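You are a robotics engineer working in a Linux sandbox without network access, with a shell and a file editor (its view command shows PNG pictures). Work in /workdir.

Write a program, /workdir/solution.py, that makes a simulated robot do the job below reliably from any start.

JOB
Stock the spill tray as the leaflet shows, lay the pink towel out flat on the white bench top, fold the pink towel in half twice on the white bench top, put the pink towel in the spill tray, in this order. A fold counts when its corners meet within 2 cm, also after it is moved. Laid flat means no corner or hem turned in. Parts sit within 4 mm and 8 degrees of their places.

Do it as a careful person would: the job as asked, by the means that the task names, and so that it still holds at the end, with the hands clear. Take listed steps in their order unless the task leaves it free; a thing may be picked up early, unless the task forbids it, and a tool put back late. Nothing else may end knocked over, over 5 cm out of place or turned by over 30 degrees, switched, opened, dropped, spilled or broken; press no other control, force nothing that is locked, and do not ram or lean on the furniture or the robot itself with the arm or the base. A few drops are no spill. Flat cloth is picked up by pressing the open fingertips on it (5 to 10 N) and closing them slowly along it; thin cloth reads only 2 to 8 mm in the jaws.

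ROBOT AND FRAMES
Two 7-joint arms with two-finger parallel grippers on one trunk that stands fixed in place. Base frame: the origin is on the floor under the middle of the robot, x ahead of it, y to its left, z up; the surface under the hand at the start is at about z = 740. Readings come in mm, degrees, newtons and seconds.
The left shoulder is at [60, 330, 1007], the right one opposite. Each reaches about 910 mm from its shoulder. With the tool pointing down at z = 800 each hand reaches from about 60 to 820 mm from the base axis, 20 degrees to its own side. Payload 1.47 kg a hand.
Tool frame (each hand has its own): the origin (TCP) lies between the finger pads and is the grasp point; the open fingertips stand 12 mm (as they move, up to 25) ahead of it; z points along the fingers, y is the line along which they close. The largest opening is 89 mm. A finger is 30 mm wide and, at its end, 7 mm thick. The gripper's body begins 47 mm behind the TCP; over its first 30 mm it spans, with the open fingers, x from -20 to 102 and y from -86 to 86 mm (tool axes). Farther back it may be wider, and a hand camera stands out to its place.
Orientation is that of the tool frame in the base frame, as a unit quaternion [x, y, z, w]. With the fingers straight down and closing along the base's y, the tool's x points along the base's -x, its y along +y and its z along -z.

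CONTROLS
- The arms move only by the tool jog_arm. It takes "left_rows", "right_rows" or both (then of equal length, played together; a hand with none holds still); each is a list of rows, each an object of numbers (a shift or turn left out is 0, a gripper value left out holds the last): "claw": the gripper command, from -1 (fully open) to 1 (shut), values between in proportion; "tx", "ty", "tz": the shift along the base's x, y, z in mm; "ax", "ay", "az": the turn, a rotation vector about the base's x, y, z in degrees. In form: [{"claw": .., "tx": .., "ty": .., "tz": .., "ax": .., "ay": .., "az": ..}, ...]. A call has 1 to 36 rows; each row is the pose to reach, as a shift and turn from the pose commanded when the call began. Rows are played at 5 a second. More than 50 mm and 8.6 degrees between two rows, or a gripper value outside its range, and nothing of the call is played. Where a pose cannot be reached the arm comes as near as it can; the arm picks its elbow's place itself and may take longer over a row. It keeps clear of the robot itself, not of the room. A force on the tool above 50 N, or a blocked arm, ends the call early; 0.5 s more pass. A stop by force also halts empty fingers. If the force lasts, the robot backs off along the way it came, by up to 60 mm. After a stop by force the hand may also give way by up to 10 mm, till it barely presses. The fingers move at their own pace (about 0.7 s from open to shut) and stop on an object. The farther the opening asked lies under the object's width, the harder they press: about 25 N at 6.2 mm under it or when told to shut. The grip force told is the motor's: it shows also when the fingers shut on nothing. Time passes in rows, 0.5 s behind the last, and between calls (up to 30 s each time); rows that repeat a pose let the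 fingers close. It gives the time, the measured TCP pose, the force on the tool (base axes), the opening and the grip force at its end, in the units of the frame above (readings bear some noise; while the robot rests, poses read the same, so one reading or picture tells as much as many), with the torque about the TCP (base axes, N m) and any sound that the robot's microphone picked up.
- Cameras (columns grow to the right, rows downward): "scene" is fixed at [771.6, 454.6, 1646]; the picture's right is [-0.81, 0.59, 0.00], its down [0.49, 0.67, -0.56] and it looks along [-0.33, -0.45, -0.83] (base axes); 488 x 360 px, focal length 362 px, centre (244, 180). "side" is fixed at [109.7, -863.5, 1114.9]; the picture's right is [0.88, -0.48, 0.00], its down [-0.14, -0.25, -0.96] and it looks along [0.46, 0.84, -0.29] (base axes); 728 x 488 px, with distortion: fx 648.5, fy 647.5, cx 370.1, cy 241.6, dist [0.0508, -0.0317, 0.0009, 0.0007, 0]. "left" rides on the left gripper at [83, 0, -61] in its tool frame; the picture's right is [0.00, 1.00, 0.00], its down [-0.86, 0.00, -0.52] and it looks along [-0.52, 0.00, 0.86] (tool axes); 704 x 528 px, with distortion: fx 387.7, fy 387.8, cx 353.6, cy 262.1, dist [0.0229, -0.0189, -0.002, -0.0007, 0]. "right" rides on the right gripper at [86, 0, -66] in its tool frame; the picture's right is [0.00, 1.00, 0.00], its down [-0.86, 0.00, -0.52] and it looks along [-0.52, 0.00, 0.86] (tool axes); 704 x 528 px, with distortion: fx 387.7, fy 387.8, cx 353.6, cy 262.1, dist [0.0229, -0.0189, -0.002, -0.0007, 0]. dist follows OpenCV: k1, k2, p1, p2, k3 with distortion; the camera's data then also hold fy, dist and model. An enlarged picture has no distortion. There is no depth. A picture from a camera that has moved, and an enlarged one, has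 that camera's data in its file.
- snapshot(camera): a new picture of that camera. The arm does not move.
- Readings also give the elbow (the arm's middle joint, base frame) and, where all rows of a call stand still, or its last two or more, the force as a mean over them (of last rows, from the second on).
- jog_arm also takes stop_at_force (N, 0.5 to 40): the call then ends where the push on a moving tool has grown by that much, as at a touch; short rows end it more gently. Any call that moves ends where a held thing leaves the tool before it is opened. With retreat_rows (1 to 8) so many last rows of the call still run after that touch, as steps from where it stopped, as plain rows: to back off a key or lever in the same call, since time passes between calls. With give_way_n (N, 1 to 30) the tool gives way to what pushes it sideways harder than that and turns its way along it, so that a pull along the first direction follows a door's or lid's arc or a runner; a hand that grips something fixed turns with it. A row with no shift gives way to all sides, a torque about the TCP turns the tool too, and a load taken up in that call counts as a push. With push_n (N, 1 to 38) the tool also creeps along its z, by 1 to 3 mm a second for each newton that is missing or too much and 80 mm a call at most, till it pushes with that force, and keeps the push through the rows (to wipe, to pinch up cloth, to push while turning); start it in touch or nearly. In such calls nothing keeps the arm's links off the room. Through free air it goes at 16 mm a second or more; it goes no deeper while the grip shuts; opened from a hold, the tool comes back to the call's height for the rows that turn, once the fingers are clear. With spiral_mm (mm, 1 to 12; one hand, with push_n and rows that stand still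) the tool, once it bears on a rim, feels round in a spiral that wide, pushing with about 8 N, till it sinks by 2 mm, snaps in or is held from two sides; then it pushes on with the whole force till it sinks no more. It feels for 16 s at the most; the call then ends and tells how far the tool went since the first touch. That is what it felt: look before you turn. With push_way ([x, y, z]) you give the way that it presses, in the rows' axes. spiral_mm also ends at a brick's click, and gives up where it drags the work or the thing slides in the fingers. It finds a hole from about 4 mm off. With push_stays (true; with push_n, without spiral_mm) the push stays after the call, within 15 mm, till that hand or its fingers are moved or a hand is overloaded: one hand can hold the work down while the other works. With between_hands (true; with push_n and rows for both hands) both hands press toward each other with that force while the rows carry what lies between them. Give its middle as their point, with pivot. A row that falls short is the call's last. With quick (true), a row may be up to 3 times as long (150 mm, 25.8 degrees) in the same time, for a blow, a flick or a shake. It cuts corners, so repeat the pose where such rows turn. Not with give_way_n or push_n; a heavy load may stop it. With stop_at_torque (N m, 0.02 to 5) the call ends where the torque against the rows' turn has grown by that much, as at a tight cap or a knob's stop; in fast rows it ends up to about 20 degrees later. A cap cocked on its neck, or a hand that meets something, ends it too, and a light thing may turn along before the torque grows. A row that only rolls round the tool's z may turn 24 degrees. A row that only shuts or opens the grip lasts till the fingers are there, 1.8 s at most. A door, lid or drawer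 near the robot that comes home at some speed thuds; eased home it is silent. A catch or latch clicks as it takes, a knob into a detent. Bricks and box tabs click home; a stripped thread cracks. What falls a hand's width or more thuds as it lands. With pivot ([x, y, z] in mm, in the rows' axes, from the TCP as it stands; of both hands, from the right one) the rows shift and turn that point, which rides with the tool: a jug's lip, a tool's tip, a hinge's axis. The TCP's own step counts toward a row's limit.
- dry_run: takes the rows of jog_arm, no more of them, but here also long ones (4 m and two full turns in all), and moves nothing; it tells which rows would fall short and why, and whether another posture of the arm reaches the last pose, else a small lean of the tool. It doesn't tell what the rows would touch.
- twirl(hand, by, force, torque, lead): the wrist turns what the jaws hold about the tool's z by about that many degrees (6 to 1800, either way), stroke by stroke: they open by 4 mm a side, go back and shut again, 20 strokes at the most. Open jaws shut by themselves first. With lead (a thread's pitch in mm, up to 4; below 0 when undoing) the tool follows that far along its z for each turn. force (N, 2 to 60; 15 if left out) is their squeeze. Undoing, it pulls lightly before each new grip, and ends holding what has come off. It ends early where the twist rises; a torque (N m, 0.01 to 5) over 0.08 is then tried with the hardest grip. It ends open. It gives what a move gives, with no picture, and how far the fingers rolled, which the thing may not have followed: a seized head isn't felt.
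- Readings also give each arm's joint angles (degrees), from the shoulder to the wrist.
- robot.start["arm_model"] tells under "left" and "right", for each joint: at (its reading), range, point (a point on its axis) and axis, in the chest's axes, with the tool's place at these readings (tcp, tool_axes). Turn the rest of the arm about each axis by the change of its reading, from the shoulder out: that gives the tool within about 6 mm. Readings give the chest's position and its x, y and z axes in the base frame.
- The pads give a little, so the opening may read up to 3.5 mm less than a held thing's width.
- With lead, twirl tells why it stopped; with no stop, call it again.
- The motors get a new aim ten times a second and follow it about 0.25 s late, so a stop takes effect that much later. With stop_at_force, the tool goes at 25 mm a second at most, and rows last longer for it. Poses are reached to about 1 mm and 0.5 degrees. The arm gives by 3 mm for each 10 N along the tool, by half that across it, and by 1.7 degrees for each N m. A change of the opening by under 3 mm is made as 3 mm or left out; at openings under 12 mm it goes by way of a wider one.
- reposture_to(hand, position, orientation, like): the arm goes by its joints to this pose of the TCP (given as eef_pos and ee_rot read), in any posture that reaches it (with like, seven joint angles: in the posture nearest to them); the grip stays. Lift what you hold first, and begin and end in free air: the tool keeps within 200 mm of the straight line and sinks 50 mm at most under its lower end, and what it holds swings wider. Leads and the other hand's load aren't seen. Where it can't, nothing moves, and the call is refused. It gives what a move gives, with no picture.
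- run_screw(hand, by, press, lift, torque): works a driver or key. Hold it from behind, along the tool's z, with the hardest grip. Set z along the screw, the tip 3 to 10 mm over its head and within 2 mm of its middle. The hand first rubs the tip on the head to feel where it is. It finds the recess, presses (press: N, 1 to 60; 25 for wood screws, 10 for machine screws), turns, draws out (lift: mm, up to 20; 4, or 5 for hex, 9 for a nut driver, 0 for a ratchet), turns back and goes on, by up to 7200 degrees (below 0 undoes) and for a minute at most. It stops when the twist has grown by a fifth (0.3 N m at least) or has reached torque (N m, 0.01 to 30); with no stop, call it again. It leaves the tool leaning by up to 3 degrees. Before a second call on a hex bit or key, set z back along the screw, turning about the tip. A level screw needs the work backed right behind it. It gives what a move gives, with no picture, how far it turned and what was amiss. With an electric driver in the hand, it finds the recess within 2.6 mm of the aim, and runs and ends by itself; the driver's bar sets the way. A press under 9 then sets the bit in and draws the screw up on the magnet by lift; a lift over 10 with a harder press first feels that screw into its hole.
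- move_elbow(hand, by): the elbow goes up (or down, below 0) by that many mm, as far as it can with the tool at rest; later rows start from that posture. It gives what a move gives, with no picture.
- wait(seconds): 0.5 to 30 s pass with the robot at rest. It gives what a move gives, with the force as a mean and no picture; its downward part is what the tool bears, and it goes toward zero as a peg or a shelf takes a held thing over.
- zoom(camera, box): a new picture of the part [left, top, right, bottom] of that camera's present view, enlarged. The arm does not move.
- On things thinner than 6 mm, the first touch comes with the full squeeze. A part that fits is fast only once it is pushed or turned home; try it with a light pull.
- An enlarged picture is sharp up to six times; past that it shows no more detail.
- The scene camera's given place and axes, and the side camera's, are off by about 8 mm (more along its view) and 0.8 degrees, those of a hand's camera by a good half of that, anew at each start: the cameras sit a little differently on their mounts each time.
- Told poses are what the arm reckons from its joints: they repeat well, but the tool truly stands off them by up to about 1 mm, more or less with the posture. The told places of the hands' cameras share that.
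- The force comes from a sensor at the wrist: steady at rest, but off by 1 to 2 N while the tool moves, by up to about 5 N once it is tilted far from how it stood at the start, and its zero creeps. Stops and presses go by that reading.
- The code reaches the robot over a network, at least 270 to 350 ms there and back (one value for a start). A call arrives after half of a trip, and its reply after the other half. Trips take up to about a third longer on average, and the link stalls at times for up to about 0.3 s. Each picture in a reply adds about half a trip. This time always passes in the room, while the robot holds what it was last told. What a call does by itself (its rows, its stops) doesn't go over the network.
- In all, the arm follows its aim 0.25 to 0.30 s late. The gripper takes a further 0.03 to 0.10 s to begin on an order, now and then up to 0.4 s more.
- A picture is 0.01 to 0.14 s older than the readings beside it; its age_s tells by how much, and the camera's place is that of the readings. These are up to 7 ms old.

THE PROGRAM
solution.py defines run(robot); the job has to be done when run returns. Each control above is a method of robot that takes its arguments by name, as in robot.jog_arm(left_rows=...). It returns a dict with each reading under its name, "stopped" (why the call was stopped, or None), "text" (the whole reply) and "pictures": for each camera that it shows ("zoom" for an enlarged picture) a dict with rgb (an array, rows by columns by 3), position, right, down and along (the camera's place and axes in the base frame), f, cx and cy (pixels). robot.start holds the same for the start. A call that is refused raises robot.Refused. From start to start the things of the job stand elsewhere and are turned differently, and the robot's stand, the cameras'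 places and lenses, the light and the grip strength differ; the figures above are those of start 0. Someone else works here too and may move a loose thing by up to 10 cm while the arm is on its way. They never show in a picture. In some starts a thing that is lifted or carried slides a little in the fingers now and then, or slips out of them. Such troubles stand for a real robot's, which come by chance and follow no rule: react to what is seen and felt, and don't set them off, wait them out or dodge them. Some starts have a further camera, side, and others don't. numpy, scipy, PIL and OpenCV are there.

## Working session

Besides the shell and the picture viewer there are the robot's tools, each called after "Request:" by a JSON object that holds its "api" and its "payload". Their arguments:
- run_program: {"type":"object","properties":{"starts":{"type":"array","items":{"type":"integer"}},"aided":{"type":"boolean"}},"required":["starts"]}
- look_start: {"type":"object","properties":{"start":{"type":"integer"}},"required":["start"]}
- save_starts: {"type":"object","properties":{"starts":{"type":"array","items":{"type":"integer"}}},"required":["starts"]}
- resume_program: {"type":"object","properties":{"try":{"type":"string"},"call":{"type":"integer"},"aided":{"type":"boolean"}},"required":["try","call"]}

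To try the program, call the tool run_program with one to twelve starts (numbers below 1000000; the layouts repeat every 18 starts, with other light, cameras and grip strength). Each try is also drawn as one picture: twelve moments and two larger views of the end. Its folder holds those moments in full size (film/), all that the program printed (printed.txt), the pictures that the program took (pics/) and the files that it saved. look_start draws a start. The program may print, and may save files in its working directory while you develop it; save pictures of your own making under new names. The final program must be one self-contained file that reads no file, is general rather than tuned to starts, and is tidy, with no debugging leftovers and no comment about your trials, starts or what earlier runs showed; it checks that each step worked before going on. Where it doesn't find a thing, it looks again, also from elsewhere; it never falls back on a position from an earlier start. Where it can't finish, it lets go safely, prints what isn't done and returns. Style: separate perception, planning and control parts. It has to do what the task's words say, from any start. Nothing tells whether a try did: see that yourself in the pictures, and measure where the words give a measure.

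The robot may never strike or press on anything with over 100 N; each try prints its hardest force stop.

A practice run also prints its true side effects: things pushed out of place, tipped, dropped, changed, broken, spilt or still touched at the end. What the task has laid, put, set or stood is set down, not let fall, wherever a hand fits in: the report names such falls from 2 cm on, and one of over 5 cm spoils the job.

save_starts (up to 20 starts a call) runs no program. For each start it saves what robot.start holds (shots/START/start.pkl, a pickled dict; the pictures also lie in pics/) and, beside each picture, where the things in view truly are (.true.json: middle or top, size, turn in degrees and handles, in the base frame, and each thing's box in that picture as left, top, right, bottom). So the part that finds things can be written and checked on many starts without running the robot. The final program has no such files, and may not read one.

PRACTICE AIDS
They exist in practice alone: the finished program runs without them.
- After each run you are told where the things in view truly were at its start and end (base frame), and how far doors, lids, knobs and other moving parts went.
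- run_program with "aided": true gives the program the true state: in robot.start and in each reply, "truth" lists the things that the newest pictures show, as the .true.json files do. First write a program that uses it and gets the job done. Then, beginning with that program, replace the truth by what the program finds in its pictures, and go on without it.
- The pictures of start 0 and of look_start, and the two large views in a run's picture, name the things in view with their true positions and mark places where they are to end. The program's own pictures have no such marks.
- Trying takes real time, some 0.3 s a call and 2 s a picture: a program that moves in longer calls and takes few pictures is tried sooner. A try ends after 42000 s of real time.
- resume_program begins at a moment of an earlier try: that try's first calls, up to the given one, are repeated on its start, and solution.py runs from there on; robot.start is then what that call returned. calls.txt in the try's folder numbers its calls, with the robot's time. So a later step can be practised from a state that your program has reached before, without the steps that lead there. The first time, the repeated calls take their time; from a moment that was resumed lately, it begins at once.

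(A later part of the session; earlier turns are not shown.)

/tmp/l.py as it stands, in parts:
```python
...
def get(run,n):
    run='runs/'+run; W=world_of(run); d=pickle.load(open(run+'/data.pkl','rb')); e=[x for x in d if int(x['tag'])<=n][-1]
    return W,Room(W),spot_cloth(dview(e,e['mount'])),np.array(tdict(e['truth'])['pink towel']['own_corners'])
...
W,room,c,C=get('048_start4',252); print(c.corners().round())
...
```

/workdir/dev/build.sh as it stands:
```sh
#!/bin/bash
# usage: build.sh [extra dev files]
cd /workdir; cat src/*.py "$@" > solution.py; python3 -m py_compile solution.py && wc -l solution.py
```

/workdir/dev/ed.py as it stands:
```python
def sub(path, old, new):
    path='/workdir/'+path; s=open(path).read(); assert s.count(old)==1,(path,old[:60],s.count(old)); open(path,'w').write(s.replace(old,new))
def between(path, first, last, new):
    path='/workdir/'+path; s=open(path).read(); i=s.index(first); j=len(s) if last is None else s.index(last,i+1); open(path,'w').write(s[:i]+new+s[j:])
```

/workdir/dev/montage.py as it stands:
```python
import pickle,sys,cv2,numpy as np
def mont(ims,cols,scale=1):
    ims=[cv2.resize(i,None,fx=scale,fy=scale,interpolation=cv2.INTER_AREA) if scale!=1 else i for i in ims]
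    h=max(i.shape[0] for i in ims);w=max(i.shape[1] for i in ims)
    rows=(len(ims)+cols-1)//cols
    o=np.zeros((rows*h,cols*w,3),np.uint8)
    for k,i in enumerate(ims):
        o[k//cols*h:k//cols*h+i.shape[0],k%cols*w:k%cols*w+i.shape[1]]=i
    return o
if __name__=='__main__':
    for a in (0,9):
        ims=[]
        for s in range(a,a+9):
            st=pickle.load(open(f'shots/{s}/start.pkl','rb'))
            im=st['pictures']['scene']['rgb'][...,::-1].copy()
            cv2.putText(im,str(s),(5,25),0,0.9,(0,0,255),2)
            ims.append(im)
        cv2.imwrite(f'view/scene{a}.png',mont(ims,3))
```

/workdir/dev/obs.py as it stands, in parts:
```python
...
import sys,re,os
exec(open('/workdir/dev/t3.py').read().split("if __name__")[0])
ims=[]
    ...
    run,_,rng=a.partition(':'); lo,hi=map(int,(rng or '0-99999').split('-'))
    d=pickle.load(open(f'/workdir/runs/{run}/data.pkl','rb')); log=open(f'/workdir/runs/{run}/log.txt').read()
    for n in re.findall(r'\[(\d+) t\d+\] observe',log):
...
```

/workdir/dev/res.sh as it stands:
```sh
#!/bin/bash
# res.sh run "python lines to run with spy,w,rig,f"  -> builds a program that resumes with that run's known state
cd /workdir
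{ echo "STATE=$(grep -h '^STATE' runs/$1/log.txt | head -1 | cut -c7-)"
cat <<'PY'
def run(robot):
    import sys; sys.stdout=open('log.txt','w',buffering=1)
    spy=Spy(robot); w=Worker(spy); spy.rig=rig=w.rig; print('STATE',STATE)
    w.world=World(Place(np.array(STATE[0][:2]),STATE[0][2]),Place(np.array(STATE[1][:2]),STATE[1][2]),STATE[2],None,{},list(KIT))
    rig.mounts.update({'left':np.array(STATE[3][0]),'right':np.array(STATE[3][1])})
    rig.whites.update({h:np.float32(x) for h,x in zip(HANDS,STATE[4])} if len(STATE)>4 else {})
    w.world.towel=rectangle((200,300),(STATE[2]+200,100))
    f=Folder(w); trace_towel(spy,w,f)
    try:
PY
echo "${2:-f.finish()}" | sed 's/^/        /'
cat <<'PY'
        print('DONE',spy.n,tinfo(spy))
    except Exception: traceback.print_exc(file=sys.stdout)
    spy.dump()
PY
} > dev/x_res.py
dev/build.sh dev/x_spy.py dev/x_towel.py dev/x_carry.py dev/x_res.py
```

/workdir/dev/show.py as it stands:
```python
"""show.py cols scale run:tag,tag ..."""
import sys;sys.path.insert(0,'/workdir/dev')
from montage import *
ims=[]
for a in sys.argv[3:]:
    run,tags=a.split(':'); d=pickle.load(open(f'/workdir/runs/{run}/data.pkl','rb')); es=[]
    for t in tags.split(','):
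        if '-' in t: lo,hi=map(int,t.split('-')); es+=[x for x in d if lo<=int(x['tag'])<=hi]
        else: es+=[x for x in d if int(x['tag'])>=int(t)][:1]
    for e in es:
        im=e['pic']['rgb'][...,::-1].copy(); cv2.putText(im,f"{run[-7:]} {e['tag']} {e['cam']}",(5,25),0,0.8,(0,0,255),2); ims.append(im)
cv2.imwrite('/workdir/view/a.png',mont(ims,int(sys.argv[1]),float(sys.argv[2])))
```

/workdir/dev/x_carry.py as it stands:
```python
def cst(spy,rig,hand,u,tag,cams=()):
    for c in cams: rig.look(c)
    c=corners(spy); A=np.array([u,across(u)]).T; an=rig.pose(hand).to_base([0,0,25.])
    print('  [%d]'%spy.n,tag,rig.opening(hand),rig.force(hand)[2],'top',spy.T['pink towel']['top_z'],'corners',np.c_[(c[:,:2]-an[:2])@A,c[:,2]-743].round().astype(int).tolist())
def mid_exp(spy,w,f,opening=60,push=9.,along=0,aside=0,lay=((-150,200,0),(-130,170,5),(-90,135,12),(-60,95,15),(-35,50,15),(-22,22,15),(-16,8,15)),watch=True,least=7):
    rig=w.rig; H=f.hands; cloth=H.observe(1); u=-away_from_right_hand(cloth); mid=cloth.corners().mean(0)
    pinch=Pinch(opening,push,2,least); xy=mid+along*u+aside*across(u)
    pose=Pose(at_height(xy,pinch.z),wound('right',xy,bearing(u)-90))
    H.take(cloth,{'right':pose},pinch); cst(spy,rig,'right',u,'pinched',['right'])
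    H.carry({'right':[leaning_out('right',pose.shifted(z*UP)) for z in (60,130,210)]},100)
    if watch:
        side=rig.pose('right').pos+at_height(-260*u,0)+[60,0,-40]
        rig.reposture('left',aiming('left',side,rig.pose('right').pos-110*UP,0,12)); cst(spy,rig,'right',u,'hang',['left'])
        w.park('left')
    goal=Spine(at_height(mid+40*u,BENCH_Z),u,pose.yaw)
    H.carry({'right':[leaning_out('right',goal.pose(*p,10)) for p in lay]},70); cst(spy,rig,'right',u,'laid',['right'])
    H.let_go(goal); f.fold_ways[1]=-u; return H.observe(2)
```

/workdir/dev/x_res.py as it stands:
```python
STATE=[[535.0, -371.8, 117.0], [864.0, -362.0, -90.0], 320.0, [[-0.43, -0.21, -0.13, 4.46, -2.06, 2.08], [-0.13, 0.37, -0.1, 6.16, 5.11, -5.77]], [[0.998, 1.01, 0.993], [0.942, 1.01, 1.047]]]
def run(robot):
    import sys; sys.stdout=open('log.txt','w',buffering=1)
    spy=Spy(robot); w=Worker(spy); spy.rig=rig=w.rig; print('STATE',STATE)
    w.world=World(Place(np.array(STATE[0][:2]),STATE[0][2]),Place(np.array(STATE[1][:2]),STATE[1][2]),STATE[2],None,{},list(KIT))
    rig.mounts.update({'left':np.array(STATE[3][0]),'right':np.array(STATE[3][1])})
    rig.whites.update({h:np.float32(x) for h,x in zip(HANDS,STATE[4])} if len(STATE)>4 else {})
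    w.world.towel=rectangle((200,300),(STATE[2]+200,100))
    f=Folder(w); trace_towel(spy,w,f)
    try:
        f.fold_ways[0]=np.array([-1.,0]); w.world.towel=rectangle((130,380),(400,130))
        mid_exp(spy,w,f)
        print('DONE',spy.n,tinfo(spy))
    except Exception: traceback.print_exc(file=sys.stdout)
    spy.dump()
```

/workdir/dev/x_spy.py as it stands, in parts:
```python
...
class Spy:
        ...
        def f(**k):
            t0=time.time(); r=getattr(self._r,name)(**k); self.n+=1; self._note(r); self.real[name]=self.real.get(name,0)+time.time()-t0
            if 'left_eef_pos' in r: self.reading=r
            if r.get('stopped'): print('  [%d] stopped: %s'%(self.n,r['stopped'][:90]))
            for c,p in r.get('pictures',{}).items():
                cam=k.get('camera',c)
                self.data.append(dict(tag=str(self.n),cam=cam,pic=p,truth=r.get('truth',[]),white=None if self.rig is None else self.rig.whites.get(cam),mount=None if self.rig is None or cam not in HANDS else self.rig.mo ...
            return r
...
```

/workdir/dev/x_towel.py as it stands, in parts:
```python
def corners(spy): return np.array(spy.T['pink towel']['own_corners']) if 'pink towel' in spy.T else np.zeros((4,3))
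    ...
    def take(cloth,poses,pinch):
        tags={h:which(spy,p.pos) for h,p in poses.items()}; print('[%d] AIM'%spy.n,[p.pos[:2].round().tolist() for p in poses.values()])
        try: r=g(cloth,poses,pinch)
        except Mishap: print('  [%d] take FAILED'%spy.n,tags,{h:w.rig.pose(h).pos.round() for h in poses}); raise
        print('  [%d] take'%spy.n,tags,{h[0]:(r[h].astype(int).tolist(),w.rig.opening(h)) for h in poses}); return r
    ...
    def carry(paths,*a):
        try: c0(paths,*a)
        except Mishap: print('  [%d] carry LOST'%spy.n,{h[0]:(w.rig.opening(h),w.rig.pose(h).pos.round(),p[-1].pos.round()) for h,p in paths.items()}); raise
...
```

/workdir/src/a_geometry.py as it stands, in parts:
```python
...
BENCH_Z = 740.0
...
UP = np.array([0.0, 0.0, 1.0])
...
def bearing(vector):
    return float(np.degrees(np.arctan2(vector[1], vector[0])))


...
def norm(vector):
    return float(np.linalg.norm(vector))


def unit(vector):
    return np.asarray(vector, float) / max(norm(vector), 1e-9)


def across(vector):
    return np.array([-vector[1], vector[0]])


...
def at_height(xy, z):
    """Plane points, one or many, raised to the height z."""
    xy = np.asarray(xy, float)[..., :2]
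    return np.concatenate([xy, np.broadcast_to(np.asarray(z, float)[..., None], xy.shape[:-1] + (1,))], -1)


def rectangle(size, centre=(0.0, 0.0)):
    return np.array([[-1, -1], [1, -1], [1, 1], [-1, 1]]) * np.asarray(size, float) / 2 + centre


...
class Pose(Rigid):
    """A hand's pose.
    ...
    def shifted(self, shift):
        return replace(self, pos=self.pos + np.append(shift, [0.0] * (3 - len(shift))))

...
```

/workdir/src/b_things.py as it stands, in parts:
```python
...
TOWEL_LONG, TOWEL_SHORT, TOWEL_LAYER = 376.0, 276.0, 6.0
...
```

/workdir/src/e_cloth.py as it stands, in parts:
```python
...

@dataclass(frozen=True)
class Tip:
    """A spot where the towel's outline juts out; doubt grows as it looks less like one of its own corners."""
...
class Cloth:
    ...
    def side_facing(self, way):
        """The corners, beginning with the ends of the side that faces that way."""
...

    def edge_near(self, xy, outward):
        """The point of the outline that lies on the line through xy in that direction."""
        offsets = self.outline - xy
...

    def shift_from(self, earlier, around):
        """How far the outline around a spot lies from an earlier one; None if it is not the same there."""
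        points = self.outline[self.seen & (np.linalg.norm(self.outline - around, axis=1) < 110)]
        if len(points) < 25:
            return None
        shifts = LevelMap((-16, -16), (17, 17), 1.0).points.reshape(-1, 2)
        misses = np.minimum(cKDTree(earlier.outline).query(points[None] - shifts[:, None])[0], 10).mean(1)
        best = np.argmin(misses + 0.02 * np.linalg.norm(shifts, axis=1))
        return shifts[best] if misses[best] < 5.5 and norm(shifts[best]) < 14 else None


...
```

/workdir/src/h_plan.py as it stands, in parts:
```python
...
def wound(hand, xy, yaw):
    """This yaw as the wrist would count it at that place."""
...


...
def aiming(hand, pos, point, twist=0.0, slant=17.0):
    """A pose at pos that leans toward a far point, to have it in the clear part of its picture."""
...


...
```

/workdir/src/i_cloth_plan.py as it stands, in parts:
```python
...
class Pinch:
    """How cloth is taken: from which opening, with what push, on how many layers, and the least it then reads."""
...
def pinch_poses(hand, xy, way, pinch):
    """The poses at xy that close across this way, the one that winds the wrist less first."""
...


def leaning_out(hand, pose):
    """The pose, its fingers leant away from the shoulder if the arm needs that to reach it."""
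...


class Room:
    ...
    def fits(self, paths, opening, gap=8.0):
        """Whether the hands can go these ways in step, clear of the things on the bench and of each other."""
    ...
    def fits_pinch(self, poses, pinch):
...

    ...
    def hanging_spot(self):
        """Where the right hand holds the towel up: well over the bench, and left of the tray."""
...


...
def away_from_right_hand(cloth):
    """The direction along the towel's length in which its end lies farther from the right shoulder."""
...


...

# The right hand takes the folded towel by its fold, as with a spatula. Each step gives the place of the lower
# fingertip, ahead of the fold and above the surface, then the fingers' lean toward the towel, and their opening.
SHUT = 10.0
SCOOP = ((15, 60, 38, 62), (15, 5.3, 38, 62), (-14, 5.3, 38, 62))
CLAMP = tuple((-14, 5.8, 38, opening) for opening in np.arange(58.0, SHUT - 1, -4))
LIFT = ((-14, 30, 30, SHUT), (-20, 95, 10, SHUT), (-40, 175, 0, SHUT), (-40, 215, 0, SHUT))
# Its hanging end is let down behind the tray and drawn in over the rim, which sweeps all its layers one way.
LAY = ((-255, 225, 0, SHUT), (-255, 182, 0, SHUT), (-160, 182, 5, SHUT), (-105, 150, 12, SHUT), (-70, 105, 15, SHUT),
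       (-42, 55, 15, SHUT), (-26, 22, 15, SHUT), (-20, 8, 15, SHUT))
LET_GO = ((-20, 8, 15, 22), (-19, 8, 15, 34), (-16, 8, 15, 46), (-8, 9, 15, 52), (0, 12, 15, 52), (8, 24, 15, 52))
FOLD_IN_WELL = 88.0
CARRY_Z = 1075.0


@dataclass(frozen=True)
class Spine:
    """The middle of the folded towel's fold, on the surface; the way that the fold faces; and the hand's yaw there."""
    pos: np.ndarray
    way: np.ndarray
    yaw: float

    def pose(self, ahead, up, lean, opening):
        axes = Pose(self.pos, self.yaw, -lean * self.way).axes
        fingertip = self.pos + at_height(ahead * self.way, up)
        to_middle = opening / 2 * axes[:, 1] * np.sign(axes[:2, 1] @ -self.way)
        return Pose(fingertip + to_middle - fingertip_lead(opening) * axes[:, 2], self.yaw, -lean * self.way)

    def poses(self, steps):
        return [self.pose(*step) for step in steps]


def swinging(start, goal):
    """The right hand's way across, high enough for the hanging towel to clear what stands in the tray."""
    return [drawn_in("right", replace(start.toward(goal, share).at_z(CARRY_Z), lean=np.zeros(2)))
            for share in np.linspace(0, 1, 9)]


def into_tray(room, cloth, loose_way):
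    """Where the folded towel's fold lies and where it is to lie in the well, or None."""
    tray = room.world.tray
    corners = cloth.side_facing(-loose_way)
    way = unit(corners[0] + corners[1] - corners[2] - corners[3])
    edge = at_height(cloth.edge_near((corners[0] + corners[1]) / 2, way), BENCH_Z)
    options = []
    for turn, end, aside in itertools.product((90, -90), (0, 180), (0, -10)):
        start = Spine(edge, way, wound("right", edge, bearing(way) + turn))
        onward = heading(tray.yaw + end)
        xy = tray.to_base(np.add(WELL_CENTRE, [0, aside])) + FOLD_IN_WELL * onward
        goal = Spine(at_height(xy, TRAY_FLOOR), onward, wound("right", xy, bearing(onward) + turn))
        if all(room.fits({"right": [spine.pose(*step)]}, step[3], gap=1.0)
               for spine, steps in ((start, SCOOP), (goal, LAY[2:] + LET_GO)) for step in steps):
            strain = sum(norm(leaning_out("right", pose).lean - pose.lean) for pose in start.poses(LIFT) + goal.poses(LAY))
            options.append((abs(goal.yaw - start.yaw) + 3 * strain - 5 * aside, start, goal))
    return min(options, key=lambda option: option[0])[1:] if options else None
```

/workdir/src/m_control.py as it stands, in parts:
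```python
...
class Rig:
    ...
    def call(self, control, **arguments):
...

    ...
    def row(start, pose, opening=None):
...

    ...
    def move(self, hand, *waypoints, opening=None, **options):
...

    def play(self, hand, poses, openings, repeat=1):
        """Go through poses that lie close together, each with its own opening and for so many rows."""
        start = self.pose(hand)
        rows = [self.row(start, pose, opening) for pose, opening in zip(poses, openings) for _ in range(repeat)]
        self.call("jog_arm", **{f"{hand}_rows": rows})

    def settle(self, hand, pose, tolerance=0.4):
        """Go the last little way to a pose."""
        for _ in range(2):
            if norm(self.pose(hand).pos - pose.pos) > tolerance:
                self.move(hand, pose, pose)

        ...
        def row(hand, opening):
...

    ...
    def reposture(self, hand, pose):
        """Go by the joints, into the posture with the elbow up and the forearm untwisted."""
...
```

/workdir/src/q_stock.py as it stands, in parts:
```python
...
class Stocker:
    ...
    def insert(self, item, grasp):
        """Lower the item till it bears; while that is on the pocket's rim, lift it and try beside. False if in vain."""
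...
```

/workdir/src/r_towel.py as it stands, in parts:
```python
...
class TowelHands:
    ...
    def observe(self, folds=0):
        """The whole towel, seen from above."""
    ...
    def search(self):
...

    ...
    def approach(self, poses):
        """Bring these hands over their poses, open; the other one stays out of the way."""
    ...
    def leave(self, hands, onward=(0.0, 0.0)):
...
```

View /workdir/view/a.png

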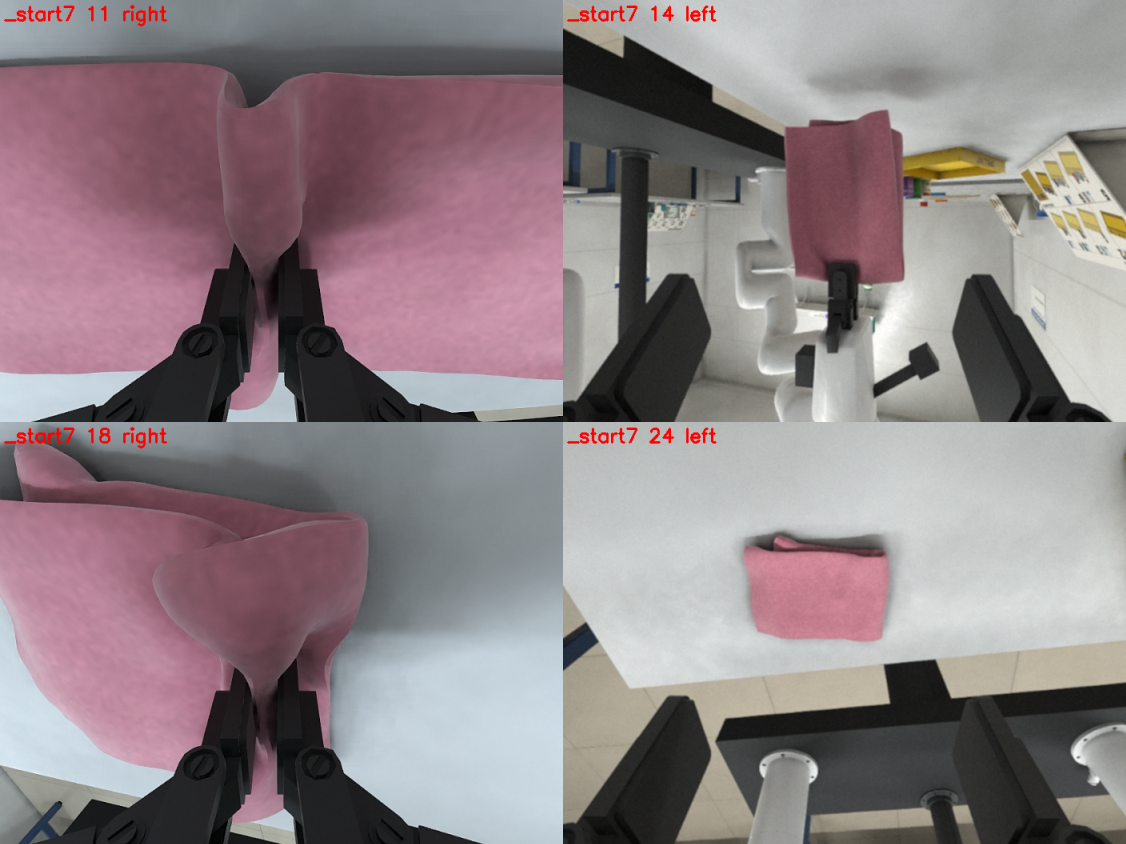

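```bash
cd /workdir; python - <<'E'
s=open('dev/x_carry.py').read()
s=s[:s.index('def mid_exp')]+'''
def mid_exp(spy,w,f,opening=60,push=9.,along=0,aside=0,lay=(),watch=(),least=7,hand='left',goal_at=110,end=15,turn=-90,go=None):
    rig=w.rig; H=f.hands; cloth=H.observe(1); u=-away_from_right_hand(cloth); mid=cloth.corners().mean(0)
    pinch=Pinch(opening,push,2,least); xy=mid+along*u+aside*across(u)
    pose=Pose(at_height(xy,pinch.z),wound(hand,xy,bearing(u)+turn))
    H.take(cloth,{hand:pose},pinch); cst(spy,rig,hand,u,'pinched',[hand])
    H.carry({hand:[leaning_out(hand,pose.shifted(z*UP)) for z in (60,130,215)]},100)
    goal=Spine(at_height(mid+goal_at*u,BENCH_Z),u,pose.yaw); todo=[]
    if watch: rig.reposture('right',aiming('right',np.array([230.,-120,900]),at_height(mid,800),0,14))
    for k,p in enumerate(lay):
        todo.append(leaning_out(hand,goal.pose(*p,10)))
        if k in watch or k==len(lay)-1: H.carry({hand:todo},70); todo=[]; cst(spy,rig,hand,u,str(p),['right'] if watch else [hand])
    go=go or [s[:2]+(end,s[3]) for s in LET_GO]
    rig.play(hand, goal.poses(go), [s[3] for s in go], repeat=2); H.leave([hand])
    f.fold_ways[1]=-u; w.world.towel=rectangle((130,190),mid); return H.observe(2)
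'''
open('dev/x_carry.py','w').write(s)
E
dev/res.sh 048_start7 "f.fold_ways[0]=np.array([-1.,0]); w.world.towel=rectangle((130,380),(464,157))
mid_exp(spy,w,f,lay=((-300,200,0),(-200,166,0),(-125,135,8),(-72,95,15),(-40,50,15),(-26,22,15),(-20,8,15)),watch=(0,1,2,4))"
```

```text
2476 solution.py
```

Request:
{"api": "resume_program", "payload": {"try": "048_start7", "call": 304, "aided": true}}

```text
start 7: the program ran to its end; ended at 748 s after 29 calls; force stops 0; side effects: none; picture: runs/050_start7/film.png
truly, at the start (base frame, mm): spill tray middle [535.0, -371.0, 756.0], turned 117.0 degrees; disinfectant bottle middle [429.0, 226.0, 796.0], turned 31.0 degrees; absorbent shaker middle [671.0, 198.0, 785.0], turned -61.0 degrees; glove pack middle [837.0, 176.0, 782.0], turned -168.0 degrees; waste bag roll middle [572.0, -154.0, 787.0], turned -56.0 degrees; wipe pack middle [577.0, 311.0, 777.0], turned -154.0 degrees; pink towel middle [522.0, 19.0, 760.0], its own corners [[540.0, 43.0, 743.0], [610.0, -70.0, 743.0], [456.0, -109.0, 743.0], [522.0, 76.0, 806.0]], 33% lying open; white bench top top [678.0, -130.0, 740.0], turned -90.0 degrees; spill tray top [565.0, -355.0, 744.0], turned 117.0 degrees
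truly, at the end (base frame, mm): spill tray middle [535.0, -371.0, 756.0], turned 117.0 degrees; disinfectant bottle middle [491.0, -500.0, 800.0], turned 89.0 degrees; absorbent shaker middle [465.0, -451.0, 789.0], turned -5.0 degrees; glove pack middle [444.0, -408.0, 786.0], turned -63.0 degrees; waste bag roll middle [424.0, -371.0, 791.0], turned -45.0 degrees; wipe pack middle [404.0, -330.0, 781.0], turned -63.0 degrees; pink towel middle [464.0, 169.0, 752.0], its own corners [[430.0, 280.0, 743.0], [413.0, 268.0, 744.0], [404.0, 269.0, 755.0], [413.0, 253.0, 743.0]], 26% lying open; white bench top top [678.0, -130.0, 740.0], turned -90.0 degrees; spill tray top [565.0, -355.0, 744.0], turned 117.0 degrees
```

```bash
cd /workdir; tail -n +2 runs/050_start7/log.txt | cut -c1-260; python dev/show.py 3 0.6 050_start7:12-40
```

```text
  [2 t691] observe f1 cover 0.51 mid [465 157] ang -6 sides [379 136 373 140] mis [6 6 0] dbt 2.4 | open 0.52 top 757 z[1, 0, 7, 14] d01,12,23,30,02,13 [370, 8, 370, 15, 378, 362] REL [[13, 9], [1, 8]]
[2] AIM [[462.0, 158.0]]
  [7] press {'l': (14.8, np.float64(771.6), np.float64(6.86))}
  [7] take {'left': '1@191'} {'l': ([1, 0], 14.8)}
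  [8] pinched 14.8 6.86 top 775.0 corners [[171, -55, 1], [-157, -70, 0], [-163, -72, 7], [163, -70, 14]]
  [13] (-300, 200, 0) 14.4 0.1 top 962.0 corners [[11, -56, 16], [14, -65, 37], [-18, -78, 42], [36, -57, 33]]
  [15] (-200, 166, 0) 14.4 0.0 top 929.0 corners [[-37, -55, 0], [-22, -67, 3], [-27, -79, 10], [15, -57, 0]]
  [17] (-125, 135, 8) 14.4 0.1 top 898.0 corners [[-88, -56, 0], [-74, -70, 0], [-75, -81, 7], [-56, -66, 0]]
  [19] (-40, 50, 15) 14.4 -0.1 top 813.0 corners [[-162, -55, 0], [-148, -70, 1], [-149, -80, 10], [-131, -67, 0]]
  [21] (-20, 8, 15) 14.4 5.4 top 780.0 corners [[-177, -50, 0], [-163, -66, 1], [-163, -74, 12], [-147, -64, 0]]
  [28 t746] observe f2 cover 0.25 mid [464 170] ang -5 sides [189 128 182 134] mis [14 13  9] dbt 3.1 | open 0.26 top 770 z[0, 1, 12, 0] d01,12,23,30,02,13 [20, 9, 18, 31, 28, 15] REL [[-29, 14], [-14, 15], [-14, 25]]
DONE 28 open 0.26 top 770 z[0, 1, 12, 0] d01,12,23,30,02,13 [20, 9, 18, 31, 28, 15]
REAL 145 {'jog_arm': 124, 'snapshot': 16, 'reposture_to': 3} 9 pics
```

View /workdir/view/a.png

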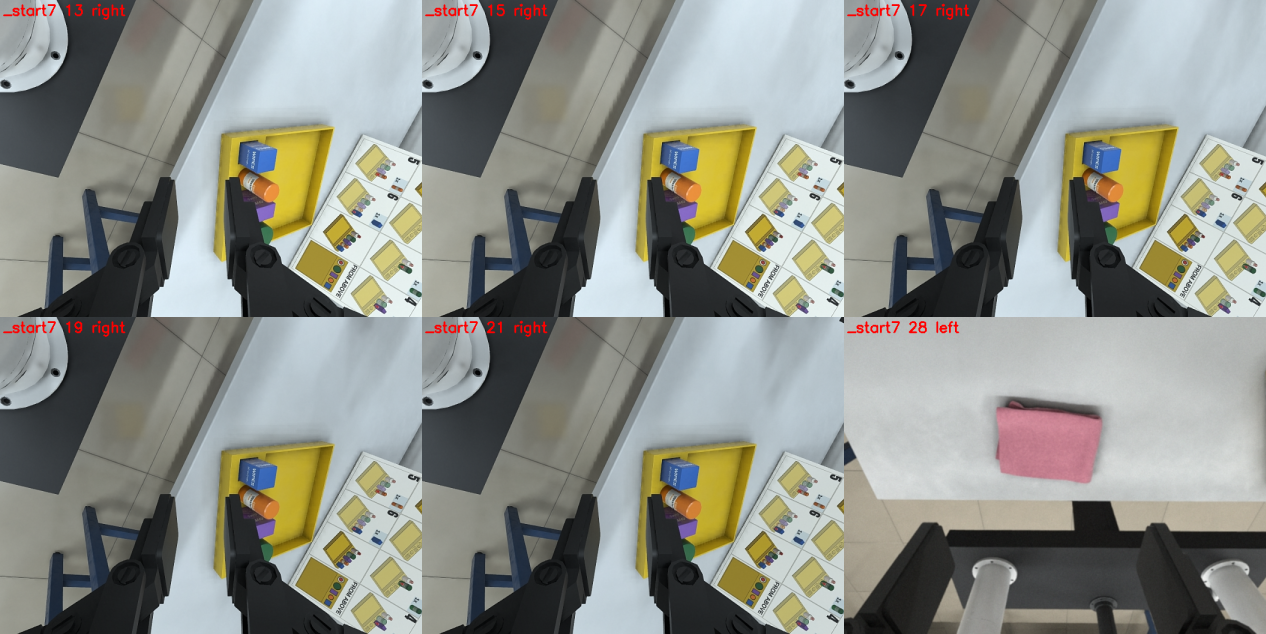

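```bash
cd /workdir; tail -3 runs/050_start7/calls.txt | cut -c1-150; cat >> dev/x_carry.py <<'E'
def pat(spy,w,f,hand,cloth,end_way,side_way,depth=24,level=BENCH_Z,tipz=1.5,inset=14):
    rig=w.rig; H=f.hands
    c=cloth.corners(); corner=c[np.argmax(c@(end_way+side_way))]
    for out,along in ((end_way,side_way),(side_way,end_way)):
        edge=cloth.edge_near(corner-inset*along,out)
        yaw=wound(hand,edge,bearing(-along))
        P=lambda a,z:Pose(at_height(edge+(a+8)*out,level+25+tipz+z),yaw)
        if out is end_way: H.approach({hand:P(15,0)})
        rig.move(hand,P(15,40),opening=0); rig.move(hand,P(15,0),speed=80); rig.move(hand,P(-depth,0),P(-depth,0),speed=30)
        cst(spy,rig,hand,end_way,'pushed',[hand])
        rig.move(hand,P(10,0),P(15,40),speed=60); cst(spy,rig,hand,end_way,'left',[hand])
        corner=corner-depth*out*0.6
    H.leave([hand]); return H.observe(2)
E
dev/res.sh 048_start7 "f.fold_ways=[np.array([-1.,0]),np.array([0.1,1.])]; w.world.towel=rectangle((130,190),(464,170))
c=f.hands.observe(2); e=away_from_right_hand(c)
pat(spy,w,f,'left',c,e,across(e))"
```

```text
330 745.0 s jog_arm
331 746.8 s jog_arm
332 747.2 s snapshot
2490 solution.py
```

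Request:
{"api": "resume_program", "payload": {"try": "050_start7", "call": 332, "aided": true}}

```text
start 7: the program ran to its end; ended at 792 s after 21 calls; force stops 0; side effects: none; picture: runs/051_start7/film.png
truly, at the start (base frame, mm): spill tray middle [535.0, -371.0, 756.0], turned 117.0 degrees; disinfectant bottle middle [429.0, 226.0, 796.0], turned 31.0 degrees; absorbent shaker middle [671.0, 198.0, 785.0], turned -61.0 degrees; glove pack middle [837.0, 176.0, 782.0], turned -168.0 degrees; waste bag roll middle [572.0, -154.0, 787.0], turned -56.0 degrees; wipe pack middle [577.0, 311.0, 777.0], turned -154.0 degrees; pink towel middle [522.0, 19.0, 760.0], its own corners [[540.0, 43.0, 743.0], [610.0, -70.0, 743.0], [456.0, -109.0, 743.0], [522.0, 76.0, 806.0]], 33% lying open; white bench top top [678.0, -130.0, 740.0], turned -90.0 degrees; spill tray top [565.0, -355.0, 744.0], turned 117.0 degrees
truly, at the end (base frame, mm): spill tray middle [535.0, -371.0, 756.0], turned 117.0 degrees; disinfectant bottle middle [491.0, -500.0, 800.0], turned 89.0 degrees; absorbent shaker middle [465.0, -451.0, 789.0], turned -5.0 degrees; glove pack middle [444.0, -408.0, 786.0], turned -63.0 degrees; waste bag roll middle [424.0, -371.0, 791.0], turned -45.0 degrees; wipe pack middle [404.0, -330.0, 781.0], turned -63.0 degrees; pink towel middle [472.0, 163.0, 753.0], its own corners [[448.0, 270.0, 743.0], [430.0, 265.0, 743.0], [422.0, 263.0, 748.0], [426.0, 248.0, 743.0]], 26% lying open; white bench top top [678.0, -130.0, 740.0], turned -90.0 degrees; spill tray top [565.0, -355.0, 744.0], turned 117.0 degrees
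```

```bash
cd /workdir; tail -n +2 runs/051_start7/log.txt | cut -c1-260; python dev/show.py 3 0.6 051_start7:0-40
```

```text
  [2 t749] observe f2 cover 0.25 mid [462 168] ang -3 sides [190 123 183 135] mis [19  7  6] dbt 3.5 | open 0.26 top 774 z[0, 2, 13, 0] d01,12,23,30,02,13 [19, 9, 17, 31, 26, 15] REL [[-28, 14], [-13, 15], [-12, 24]]
  [8] pushed 0.0 0.4 top 785.0 corners [[-9, -6, 0], [-18, 10, 1], [-16, 19, 12], [-23, 7, 0]]
  [10] left 0.0 0.2 top 775.0 corners [[-22, -4, 0], [-28, 12, 0], [-30, 21, 7], [-45, 10, 0]]
  [15] pushed 0.0 0.3 top 775.0 corners [[34, -26, 1], [26, -17, 0], [23, -12, 9], [8, -13, -1]]
  [17] left 0.0 0.2 top 775.0 corners [[37, -66, 0], [30, -49, 0], [27, -41, 5], [12, -46, 0]]
  [21 t791] observe f2 cover 0.24 mid [470 162] ang -8 sides [189 120 178 135] mis [22  8 14] dbt 4.5 | open 0.26 top 775 z[0, 0, 5, 0] d01,12,23,30,02,13 [18, 8, 15, 31, 26, 17] REL [[-7, 18], [-24, 20], [-10, 25]]
DONE 21 open 0.26 top 775 z[0, 0, 5, 0] d01,12,23,30,02,13 [18, 8, 15, 31, 26, 17]
REAL 87 {'jog_arm': 72, 'snapshot': 11, 'reposture_to': 4} 6 pics
```

View /workdir/view/a.png

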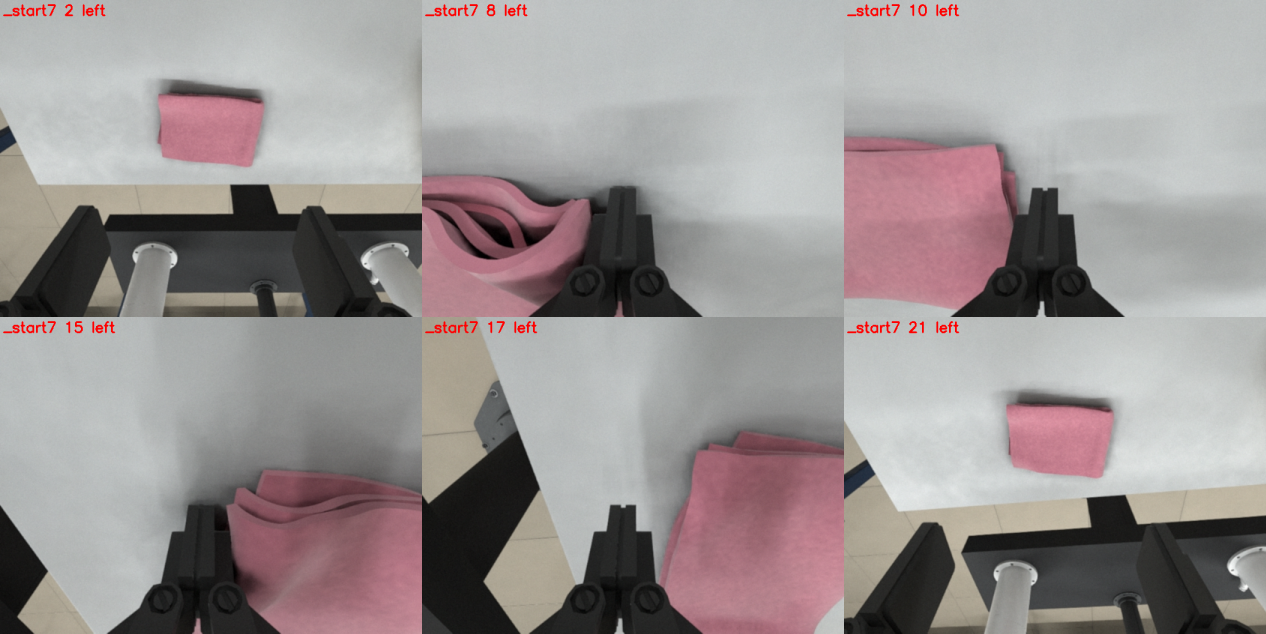

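```bash
cd /workdir; python - <<'E'
import sys; sys.path.insert(0,'/workdir/dev'); from ed import *
s=open('src/i_cloth_plan.py').read()
i=s.index('@dataclass(frozen=True)\nclass Fold:'); j=s.index('# The right hand takes the folded towel by its fold')
k=s.index('@dataclass(frozen=True)\nclass Spine:'); l=s.index('def swinging')
spine=s[k:l].replace('''"""The middle of the folded towel's fold, on the surface; the way that the fold faces; and the hand's yaw there."""''',
'''"""A spot of a fold, on the surface; the way that the fold faces; and the yaw of a hand that holds it there.

    A step gives the place of the lower fingertip, ahead of that spot and above the surface, then the fingers' lean
    toward the towel, and their opening.
    """''')
new=spine+'''SHUT = 10.0
LAY_DOWN = ((-300, 200, 0), (-200, 166, 0), (-125, 135, 8), (-72, 95, 15), (-40, 50, 15), (-26, 22, 15), (-20, 8, 15))
LET_GO = ((-20, 8, 15, 22), (-19, 8, 15, 34), (-16, 8, 15, 46), (-8, 9, 15, 52), (0, 12, 15, 52), (8, 24, 15, 52))


@dataclass(frozen=True)
class Fold:
    """How the towel is halved. It is pinched up along its middle, so that both halves hang down alike, and drawn
    out on the bench. Each hand takes its spot along the crease; the half that will lie on top comes out longer,
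    so the pinch is set that much toward it."""
    pinch: Pinch
    spots: dict
    half: float
    allowance: float

    @property
    def laying(self):
        share = (self.half - 22) / 168
        return [(-20 + share * (ahead + 20), 8 + share * (up - 8), lean, SHUT) for ahead, up, lean in LAY_DOWN]


FOLDS = (Fold(Pinch(52.0, 7.0, 1, 2.2), {"left": 115.0, "right": -115.0}, TOWEL_SHORT / 2, 4.0),
         Fold(Pinch(60.0, 9.0, 2, 7.0), {"left": 0.0}, TOWEL_LONG / 2, 4.0))


def folding(room, cloth, count):
    """For each hand, its way from the pinch till the next fold is laid down, and that fold; or None."""
    fold = FOLDS[count]
    corners = cloth.corners()
    along = unit(corners[1] + corners[2] - corners[0] - corners[3])
    along *= np.sign(along[1])
    way, crease = (-along, across(along)) if count else (-across(along), along)
    spots = {hand: cloth.midway(corners.mean(0) + offset * crease, way, fold.half) - fold.allowance * way
             for hand, offset in fold.spots.items()}
    middle = np.mean(list(spots.values()), 0)
    goal = np.array([middle[0], room.hanging_spot[1] + 90] if count else [max(room.world.front_x + 215, 470), middle[1]])
    for poses in itertools.product(*(pinch_poses(hand, spot, across(way), fold.pinch) for hand, spot in spots.items())):
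        pinches = dict(zip(spots, poses))
        spines = {hand: Spine(at_height(goal + spots[hand] - middle, BENCH_Z), way, pose.yaw)
                  for hand, pose in pinches.items()}
        paths = {hand: [pose] + [leaning_out(hand, onward) for onward in
                                 [pose.shifted(share * (fold.half + 25) * UP) for share in (0.3, 1.0)]
                                 + spines[hand].poses(fold.laying)] for hand, pose in pinches.items()}
        if room.fits_pinch(pinches, fold.pinch) and room.fits(paths, fold.pinch.opening):
            return paths, spines
    return None


'''
tail=s[j:k]+s[l:]
tail=tail.replace('''# The right hand takes the folded towel by its fold, as with a spatula. Each step gives the place of the lower
# fingertip, ahead of the fold and above the surface, then the fingers' lean toward the towel, and their opening.
SHUT = 10.0
''','''# The right hand takes the folded towel by its fold, as with a spatula.
''').replace('''LET_GO = ((-20, 8, 15, 22), (-19, 8, 15, 34), (-16, 8, 15, 46), (-8, 9, 15, 52), (0, 12, 15, 52), (8, 24, 15, 52))
''','').replace('def into_tray(room, cloth, loose_way)','def into_tray(room, cloth, facing)').replace('cloth.side_facing(-loose_way)','cloth.side_facing(facing)')
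open('src/i_cloth_plan.py','w').write(s[:i]+new+tail)

sub('src/e_cloth.py','''    def shift_from(self''','''    def midway(self, xy, way, half):
        """The point half way between the two edges that lie about so far from xy, that way and the other."""
        return (self.edge_near(xy + half * way, way) + self.edge_near(xy - half * way, -way)) / 2

    def shift_from(self''')
between('src/m_control.py','    def play(self','    def settle','''    def play(self, paths, openings, repeat=1):
        """Go through poses that lie close together, each with its own opening and for so many rows."""
        self.call("jog_arm", **{f"{hand}_rows": [self.row(self.pose(hand), pose, opening)
                                                 for pose, opening in zip(poses, openings) for _ in range(repeat)]
                                for hand, poses in paths.items()})

''')
E
cat dev/ed.py; grep -n "def settle" -B8 src/m_control.py
```

```text
def sub(path, old, new):
    path='/workdir/'+path; s=open(path).read(); assert s.count(old)==1,(path,old[:60],s.count(old)); open(path,'w').write(s.replace(old,new))
def between(path, first, last, new):
    path='/workdir/'+path; s=open(path).read(); i=s.index(first); j=len(s) if last is None else s.index(last,i+1); open(path,'w').write(s[:i]+new+s[j:])
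88-        return self.follow({hand: waypoints}, openings={hand: opening}, **options)
89-
90-    def play(self, paths, openings, repeat=1):
91-        """Go through poses that lie close together, each with its own opening and for so many rows."""
92-        self.call("jog_arm", **{f"{hand}_rows": [self.row(self.pose(hand), pose, opening)
93-                                                 for pose, opening in zip(poses, openings) for _ in range(repeat)]
94-                                for hand, poses in paths.items()})
95-
96:    def settle(self, hand, pose, tolerance=0.4):
```

```bash
cd /workdir; cat /tmp/l.py; python - <<'E'
exec(open('/tmp/l.py').read())
import re,glob
for s in range(12):
    run='048_start%d'%s; log=open(f'/workdir/runs/{run}/log.txt').read()
    for n,c in re.findall(r'\[(\d+) t\d+\] observe f0 cover (\S+)',log):
        if float(c)>1.005:
            W,room,cl,T=get(run,int(n)); C=cl.corners(); m=C.mean(0); al=unit(C[1]+C[2]-C[0]-C[3]); al*=np.sign(al[1]); ac=-across(al)
            a=cl.midway(m,al,190); b=cl.midway(m,ac,130); t=T[:,:2].mean(0)
            print(s,n,'corner mean err',((m-t)@np.array([ac,al]).T).round(1),'midway err',round((b-t)@ac,1),round((a-t)@al,1),'size',round(norm(cl.edge_near(m+130*ac,ac)-cl.edge_near(m-130*ac,-ac)),1),round(norm(cl.edge_near(m+190*al,al)-cl.edge_near(m-190*al,-al)),1), np.sort(np.linalg.norm(T[:,:2]-np.roll(T[:,:2],1,0),axis=1)).round())
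E
```

```text
sys_argv=None
exec(open('/workdir/dev/t19.py').read().split("if len(sys.argv)")[0])
def get(run,n):
    run='runs/'+run; W=world_of(run); d=pickle.load(open(run+'/data.pkl','rb')); e=[x for x in d if int(x['tag'])<=n][-1]
    return W,Room(W),spot_cloth(dview(e,e['mount'])),np.array(tdict(e['truth'])['pink towel']['own_corners'])
for run,n,a,b in(('048_start3',200,2,0),('048_start3',370,0,2),('048_start9',181,2,0),('048_start0',271,0,1),('048_start0',254,3,2)):
    W,room,c,C=get(run,n); T=c.tips(); t=[min(T,key=lambda t:norm(t.xy-C[k,:2])) for k in(a,b)]
    print(run,n,[(x.xy.round(),round(bearing(x.inward)),round(x.doubt,1),room.is_bare(x.xy+18*x.inward),[round(p.yaw) for p in pinch_poses(h,x.xy+18*x.inward,x.inward,TIP_PINCH)]) for h,x in zip(HANDS,t)],len(list(holds_on(room,c,dict(zip(HANDS,t))))))
W,room,c,C=get('048_start4',252); print(c.corners().round())
for h,xy in(('left',c.corners()[np.argmin(c.corners()@[1,-1])]+[14,-18]),('right',c.corners()[np.argmin(c.corners()@[1,1])]+[14,18])):
    print(h,xy,[p.yaw for p in pinch_poses(h,xy,[0,1],FIRST_FOLD.pinch)],middle_yaw(h,xy))
print(first_fold(room,c))
048_start3 200 [(array([389., 480.]), -67, 3.7, np.True_, [113, 293]), (array([435.,  36.]), 82, 1.0, np.True_, [-98, -278])] 2
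048_start3 370 [(array([456., 469.]), -120, 3.0, np.True_, [240, 60]), (array([371.,  34.]), 52, 2.3, np.True_, [-128])] 0
048_start9 181 [(array([479., 448.]), -67, 3.6, np.True_, [113, 293]), (array([482., -10.]), 101, 4.1, np.True_, [-79, -259])] 2
048_start0 271 [(array([447., 409.]), -59, 3.6, np.True_, [121, 301]), (array([451.,  34.]), 50, 1.8, np.True_, [-130])] 1
048_start0 254 [(array([612., 401.]), -114, 3.4, np.True_, [246, 66]), (array([371., 123.]), -2, 1.5, np.True_, [-182, -2])] 1
[[535. -25.]
 [538. 352.]
 [264. 352.]
 [260. -26.]]Traceback (most recent call last):
  File "<stdin>", line 1, in <module>
  File "<string>", line 11, in <module>
NameError: name 'FIRST_FOLD' is not defined
```

```bash
cd /workdir; head -5 /tmp/l.py > dev/l.py; python - <<'E'
exec(open('/workdir/dev/l.py').read())
import re,glob
for s in range(12):
    run='048_start%d'%s; log=open(f'/workdir/runs/{run}/log.txt').read()
    for n,c in re.findall(r'\[(\d+) t\d+\] observe f0 cover (\S+)',log)[:]:
        if float(c)>1.005:
            W,room,cl,T=get(run,int(n)); C=cl.corners(); m=C.mean(0); al=unit(C[1]+C[2]-C[0]-C[3]); al*=np.sign(al[1]); ac=-across(al)
            a=cl.midway(m,al,190); b=cl.midway(m,ac,130); t=T[:,:2].mean(0)
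            print(s,n,((m-t)@np.array([ac,al]).T).round(1),'midway',round((b-t)@ac,1),round((a-t)@al,1),'size',round(norm(cl.edge_near(m+130*ac,ac)-cl.edge_near(m-130*ac,-ac))),round(norm(cl.edge_near(m+190*al,al)-cl.edge_near(m-190*al,-al))), np.sort(np.linalg.norm(T[:,:2]-np.roll(T[:,:2],1,0),axis=1)).round(), folding(room,cl,0) is not None)
E
```

```text
0 485 [-3.3 -0.4] midway -9.1 -0.4 size 281 374 [271. 273. 373. 376.] True
1 302 [-1.8 -0.7] midway -6.6 -0.4 size 279 377 [270. 277. 372. 376.] True
1 323 [-2.2  0.1] midway 5.1 -1.3 size 281 375 [272. 274. 372. 376.] True
1 343 [-1.4 -0.2] midway 5.6 -2.3 size 279 374 [270. 273. 374. 376.] True
2 417 [-2.3 -0.2] midway -7.7 -0.7 size 281 376 [272. 273. 373. 376.] True
2 437 [-2.2  0.4] midway -7.9 -0.6 size 280 377 [274. 274. 373. 375.] True
2 457 [-1.9 -0.1] midway -8.3 -0.5 size 280 377 [273. 273. 373. 376.] True
2 477 [-2.3 -0. ] midway -8.8 -0.3 size 279 377 [274. 275. 373. 376.] True
4 232 [-2.8  0.7] midway 2.7 -0.9 size 283 377 [274. 275. 374. 376.] True
4 252 [-3.1  0.2] midway -8.5 -0.5 size 280 375 [273. 275. 374. 378.] True
4 272 [-2.8  0.2] midway -8.8 -1.1 size 281 375 [274. 274. 372. 377.] True
4 292 [-2.4  0.8] midway -8.8 -0.6 size 281 374 [272. 272. 374. 379.] True
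4 313 [-2.2  0.6] midway -9.5 -0.5 size 279 374 [274. 275. 370. 378.] True
4 333 [-2.6  0.5] midway -10.2 -0.5 size 280 374 [275. 275. 372. 378.] True
4 353 [-2.3  0.6] midway -9.7 -0.2 size 278 374 [274. 276. 372. 378.] True
4 431 [-2.7  0.3] midway -7.0 -0.3 size 281 376 [275. 275. 374. 376.] True
4 451 [-2.9  0. ] midway -7.4 -0.3 size 281 376 [274. 275. 374. 376.] True
4 471 [-3. -0.] midway -7.5 -0.5 size 281 376 [274. 276. 372. 377.] True
6 387 [-3.8 -1.3] midway -7.8 -2.8 size 282 376 [270. 275. 374. 377.] True
6 408 [-4.1 -1.4] midway -10.9 -3.2 size 279 375 [271. 276. 370. 379.] True
6 428 [-4.3 -1.4] midway -10.4 -1.4 size 280 375 [273. 273. 373. 377.] True
6 448 [-3.8 -1.3] midway -11.9 -1.2 size 281 375 [273. 274. 371. 377.] True
9 389 [-2.6 -3.1] midway -8.9 -3.5 size 280 372 [271. 274. 372. 376.] True
10 335 [ 1.  -0.5] midway -3.5 -1.5 size 280 378 [274. 275. 373. 376.] True
```

```bash
cd /workdir; grep -n "TOWEL_LONG, TOWEL_SHORT\b.*=\|TOWEL_LAYER =" src/b_things.py; cat dev/t19.py; cat > /tmp/sel.py <<'E'
import re,glob
def seq(run):
    log=open(f'/workdir/runs/{run}/log.txt').read(); out=[]; last='start'
    for l in log.splitlines():
        m=re.search(r'\[(\d+) t\d+\] observe f0 cover (\S+)',l)
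        if m: out.append((int(m[1]),float(m[2]),last)); last='?'
        m=re.search(r"stretch \('span', (\d+)",l)
        if m: last='diag' if int(m[1])>385 else 'long' if int(m[1])>285 else 'short'
        if 'shake_out' in l: last='trail'
    return out
E
python - <<'E'
exec(open('/tmp/sel.py').read())
print(' '.join('048_start%d:%d-%d'%(s,n,n) for s in range(12) for n,c,l in seq('048_start%d'%s) if l=='diag'),file=open('/tmp/a','w'))
E
K=0.36 python dev/obs.py 7 $(cat /tmp/a)
```

```text
57:TOWEL_LONG, TOWEL_SHORT, TOWEL_LAYER = 376.0, 276.0, 6.0
"""offline: the spreading decision at each recorded observation"""
exec(open('/workdir/dev/t15.py').read().split("if __name__=='__main__':\n  for run")[0])
def decide(W,e):
    v=dview(e,e['mount']); c=spot_cloth(v); C=np.array(tdict(e['truth'])['pink towel']['own_corners']); room=Room(W); t0=time.time()
    wh=lambda p:'%d@%d'%(np.linalg.norm(C[:,:2]-p[:2],axis=1).argmin(),np.linalg.norm(C[:,:2]-p[:2],axis=1).min())
    pairs=ranked_pairs(c,[]); out=['%.2f'%c.cover,' '.join('%s:%.1f'%(wh(t.xy),t.doubt) for t in ranked_tips(c,[])[:3])]
    if pairs:
        h=choose_hold(room,c,[]); out+=['| %.1f'%pairs[0].doubt,[wh(t.xy) for t in pairs[0].tips],'hold',h and ([wh(p.pos) for p in h.pinches.values()],h.side,round(h.line.way),round(h.line.span))]
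    return out+['%.1fs'%(time.time()-t0)]
if len(sys.argv)>1:
  for run in sys.argv[1:]:
    run='runs/'+run; W=world_of(run); d=pickle.load(open(run+'/data.pkl','rb'))
    for n in re.findall(r'\[(\d+) t\d+\] observe f0',open(run+'/log.txt').read())[:22]: print(n,*decide(W,[x for x in d if int(x['tag'])<=int(n)][-1]))
else:
  for run in sorted(glob.glob('runs/027_start*'))+['runs/026_start%d'%k for k in (1,3,4,6,12)]:
    print(run[-7:],*decide(world_of(run),pickle.load(open(run+'/data.pkl','rb'))[-2]))
```

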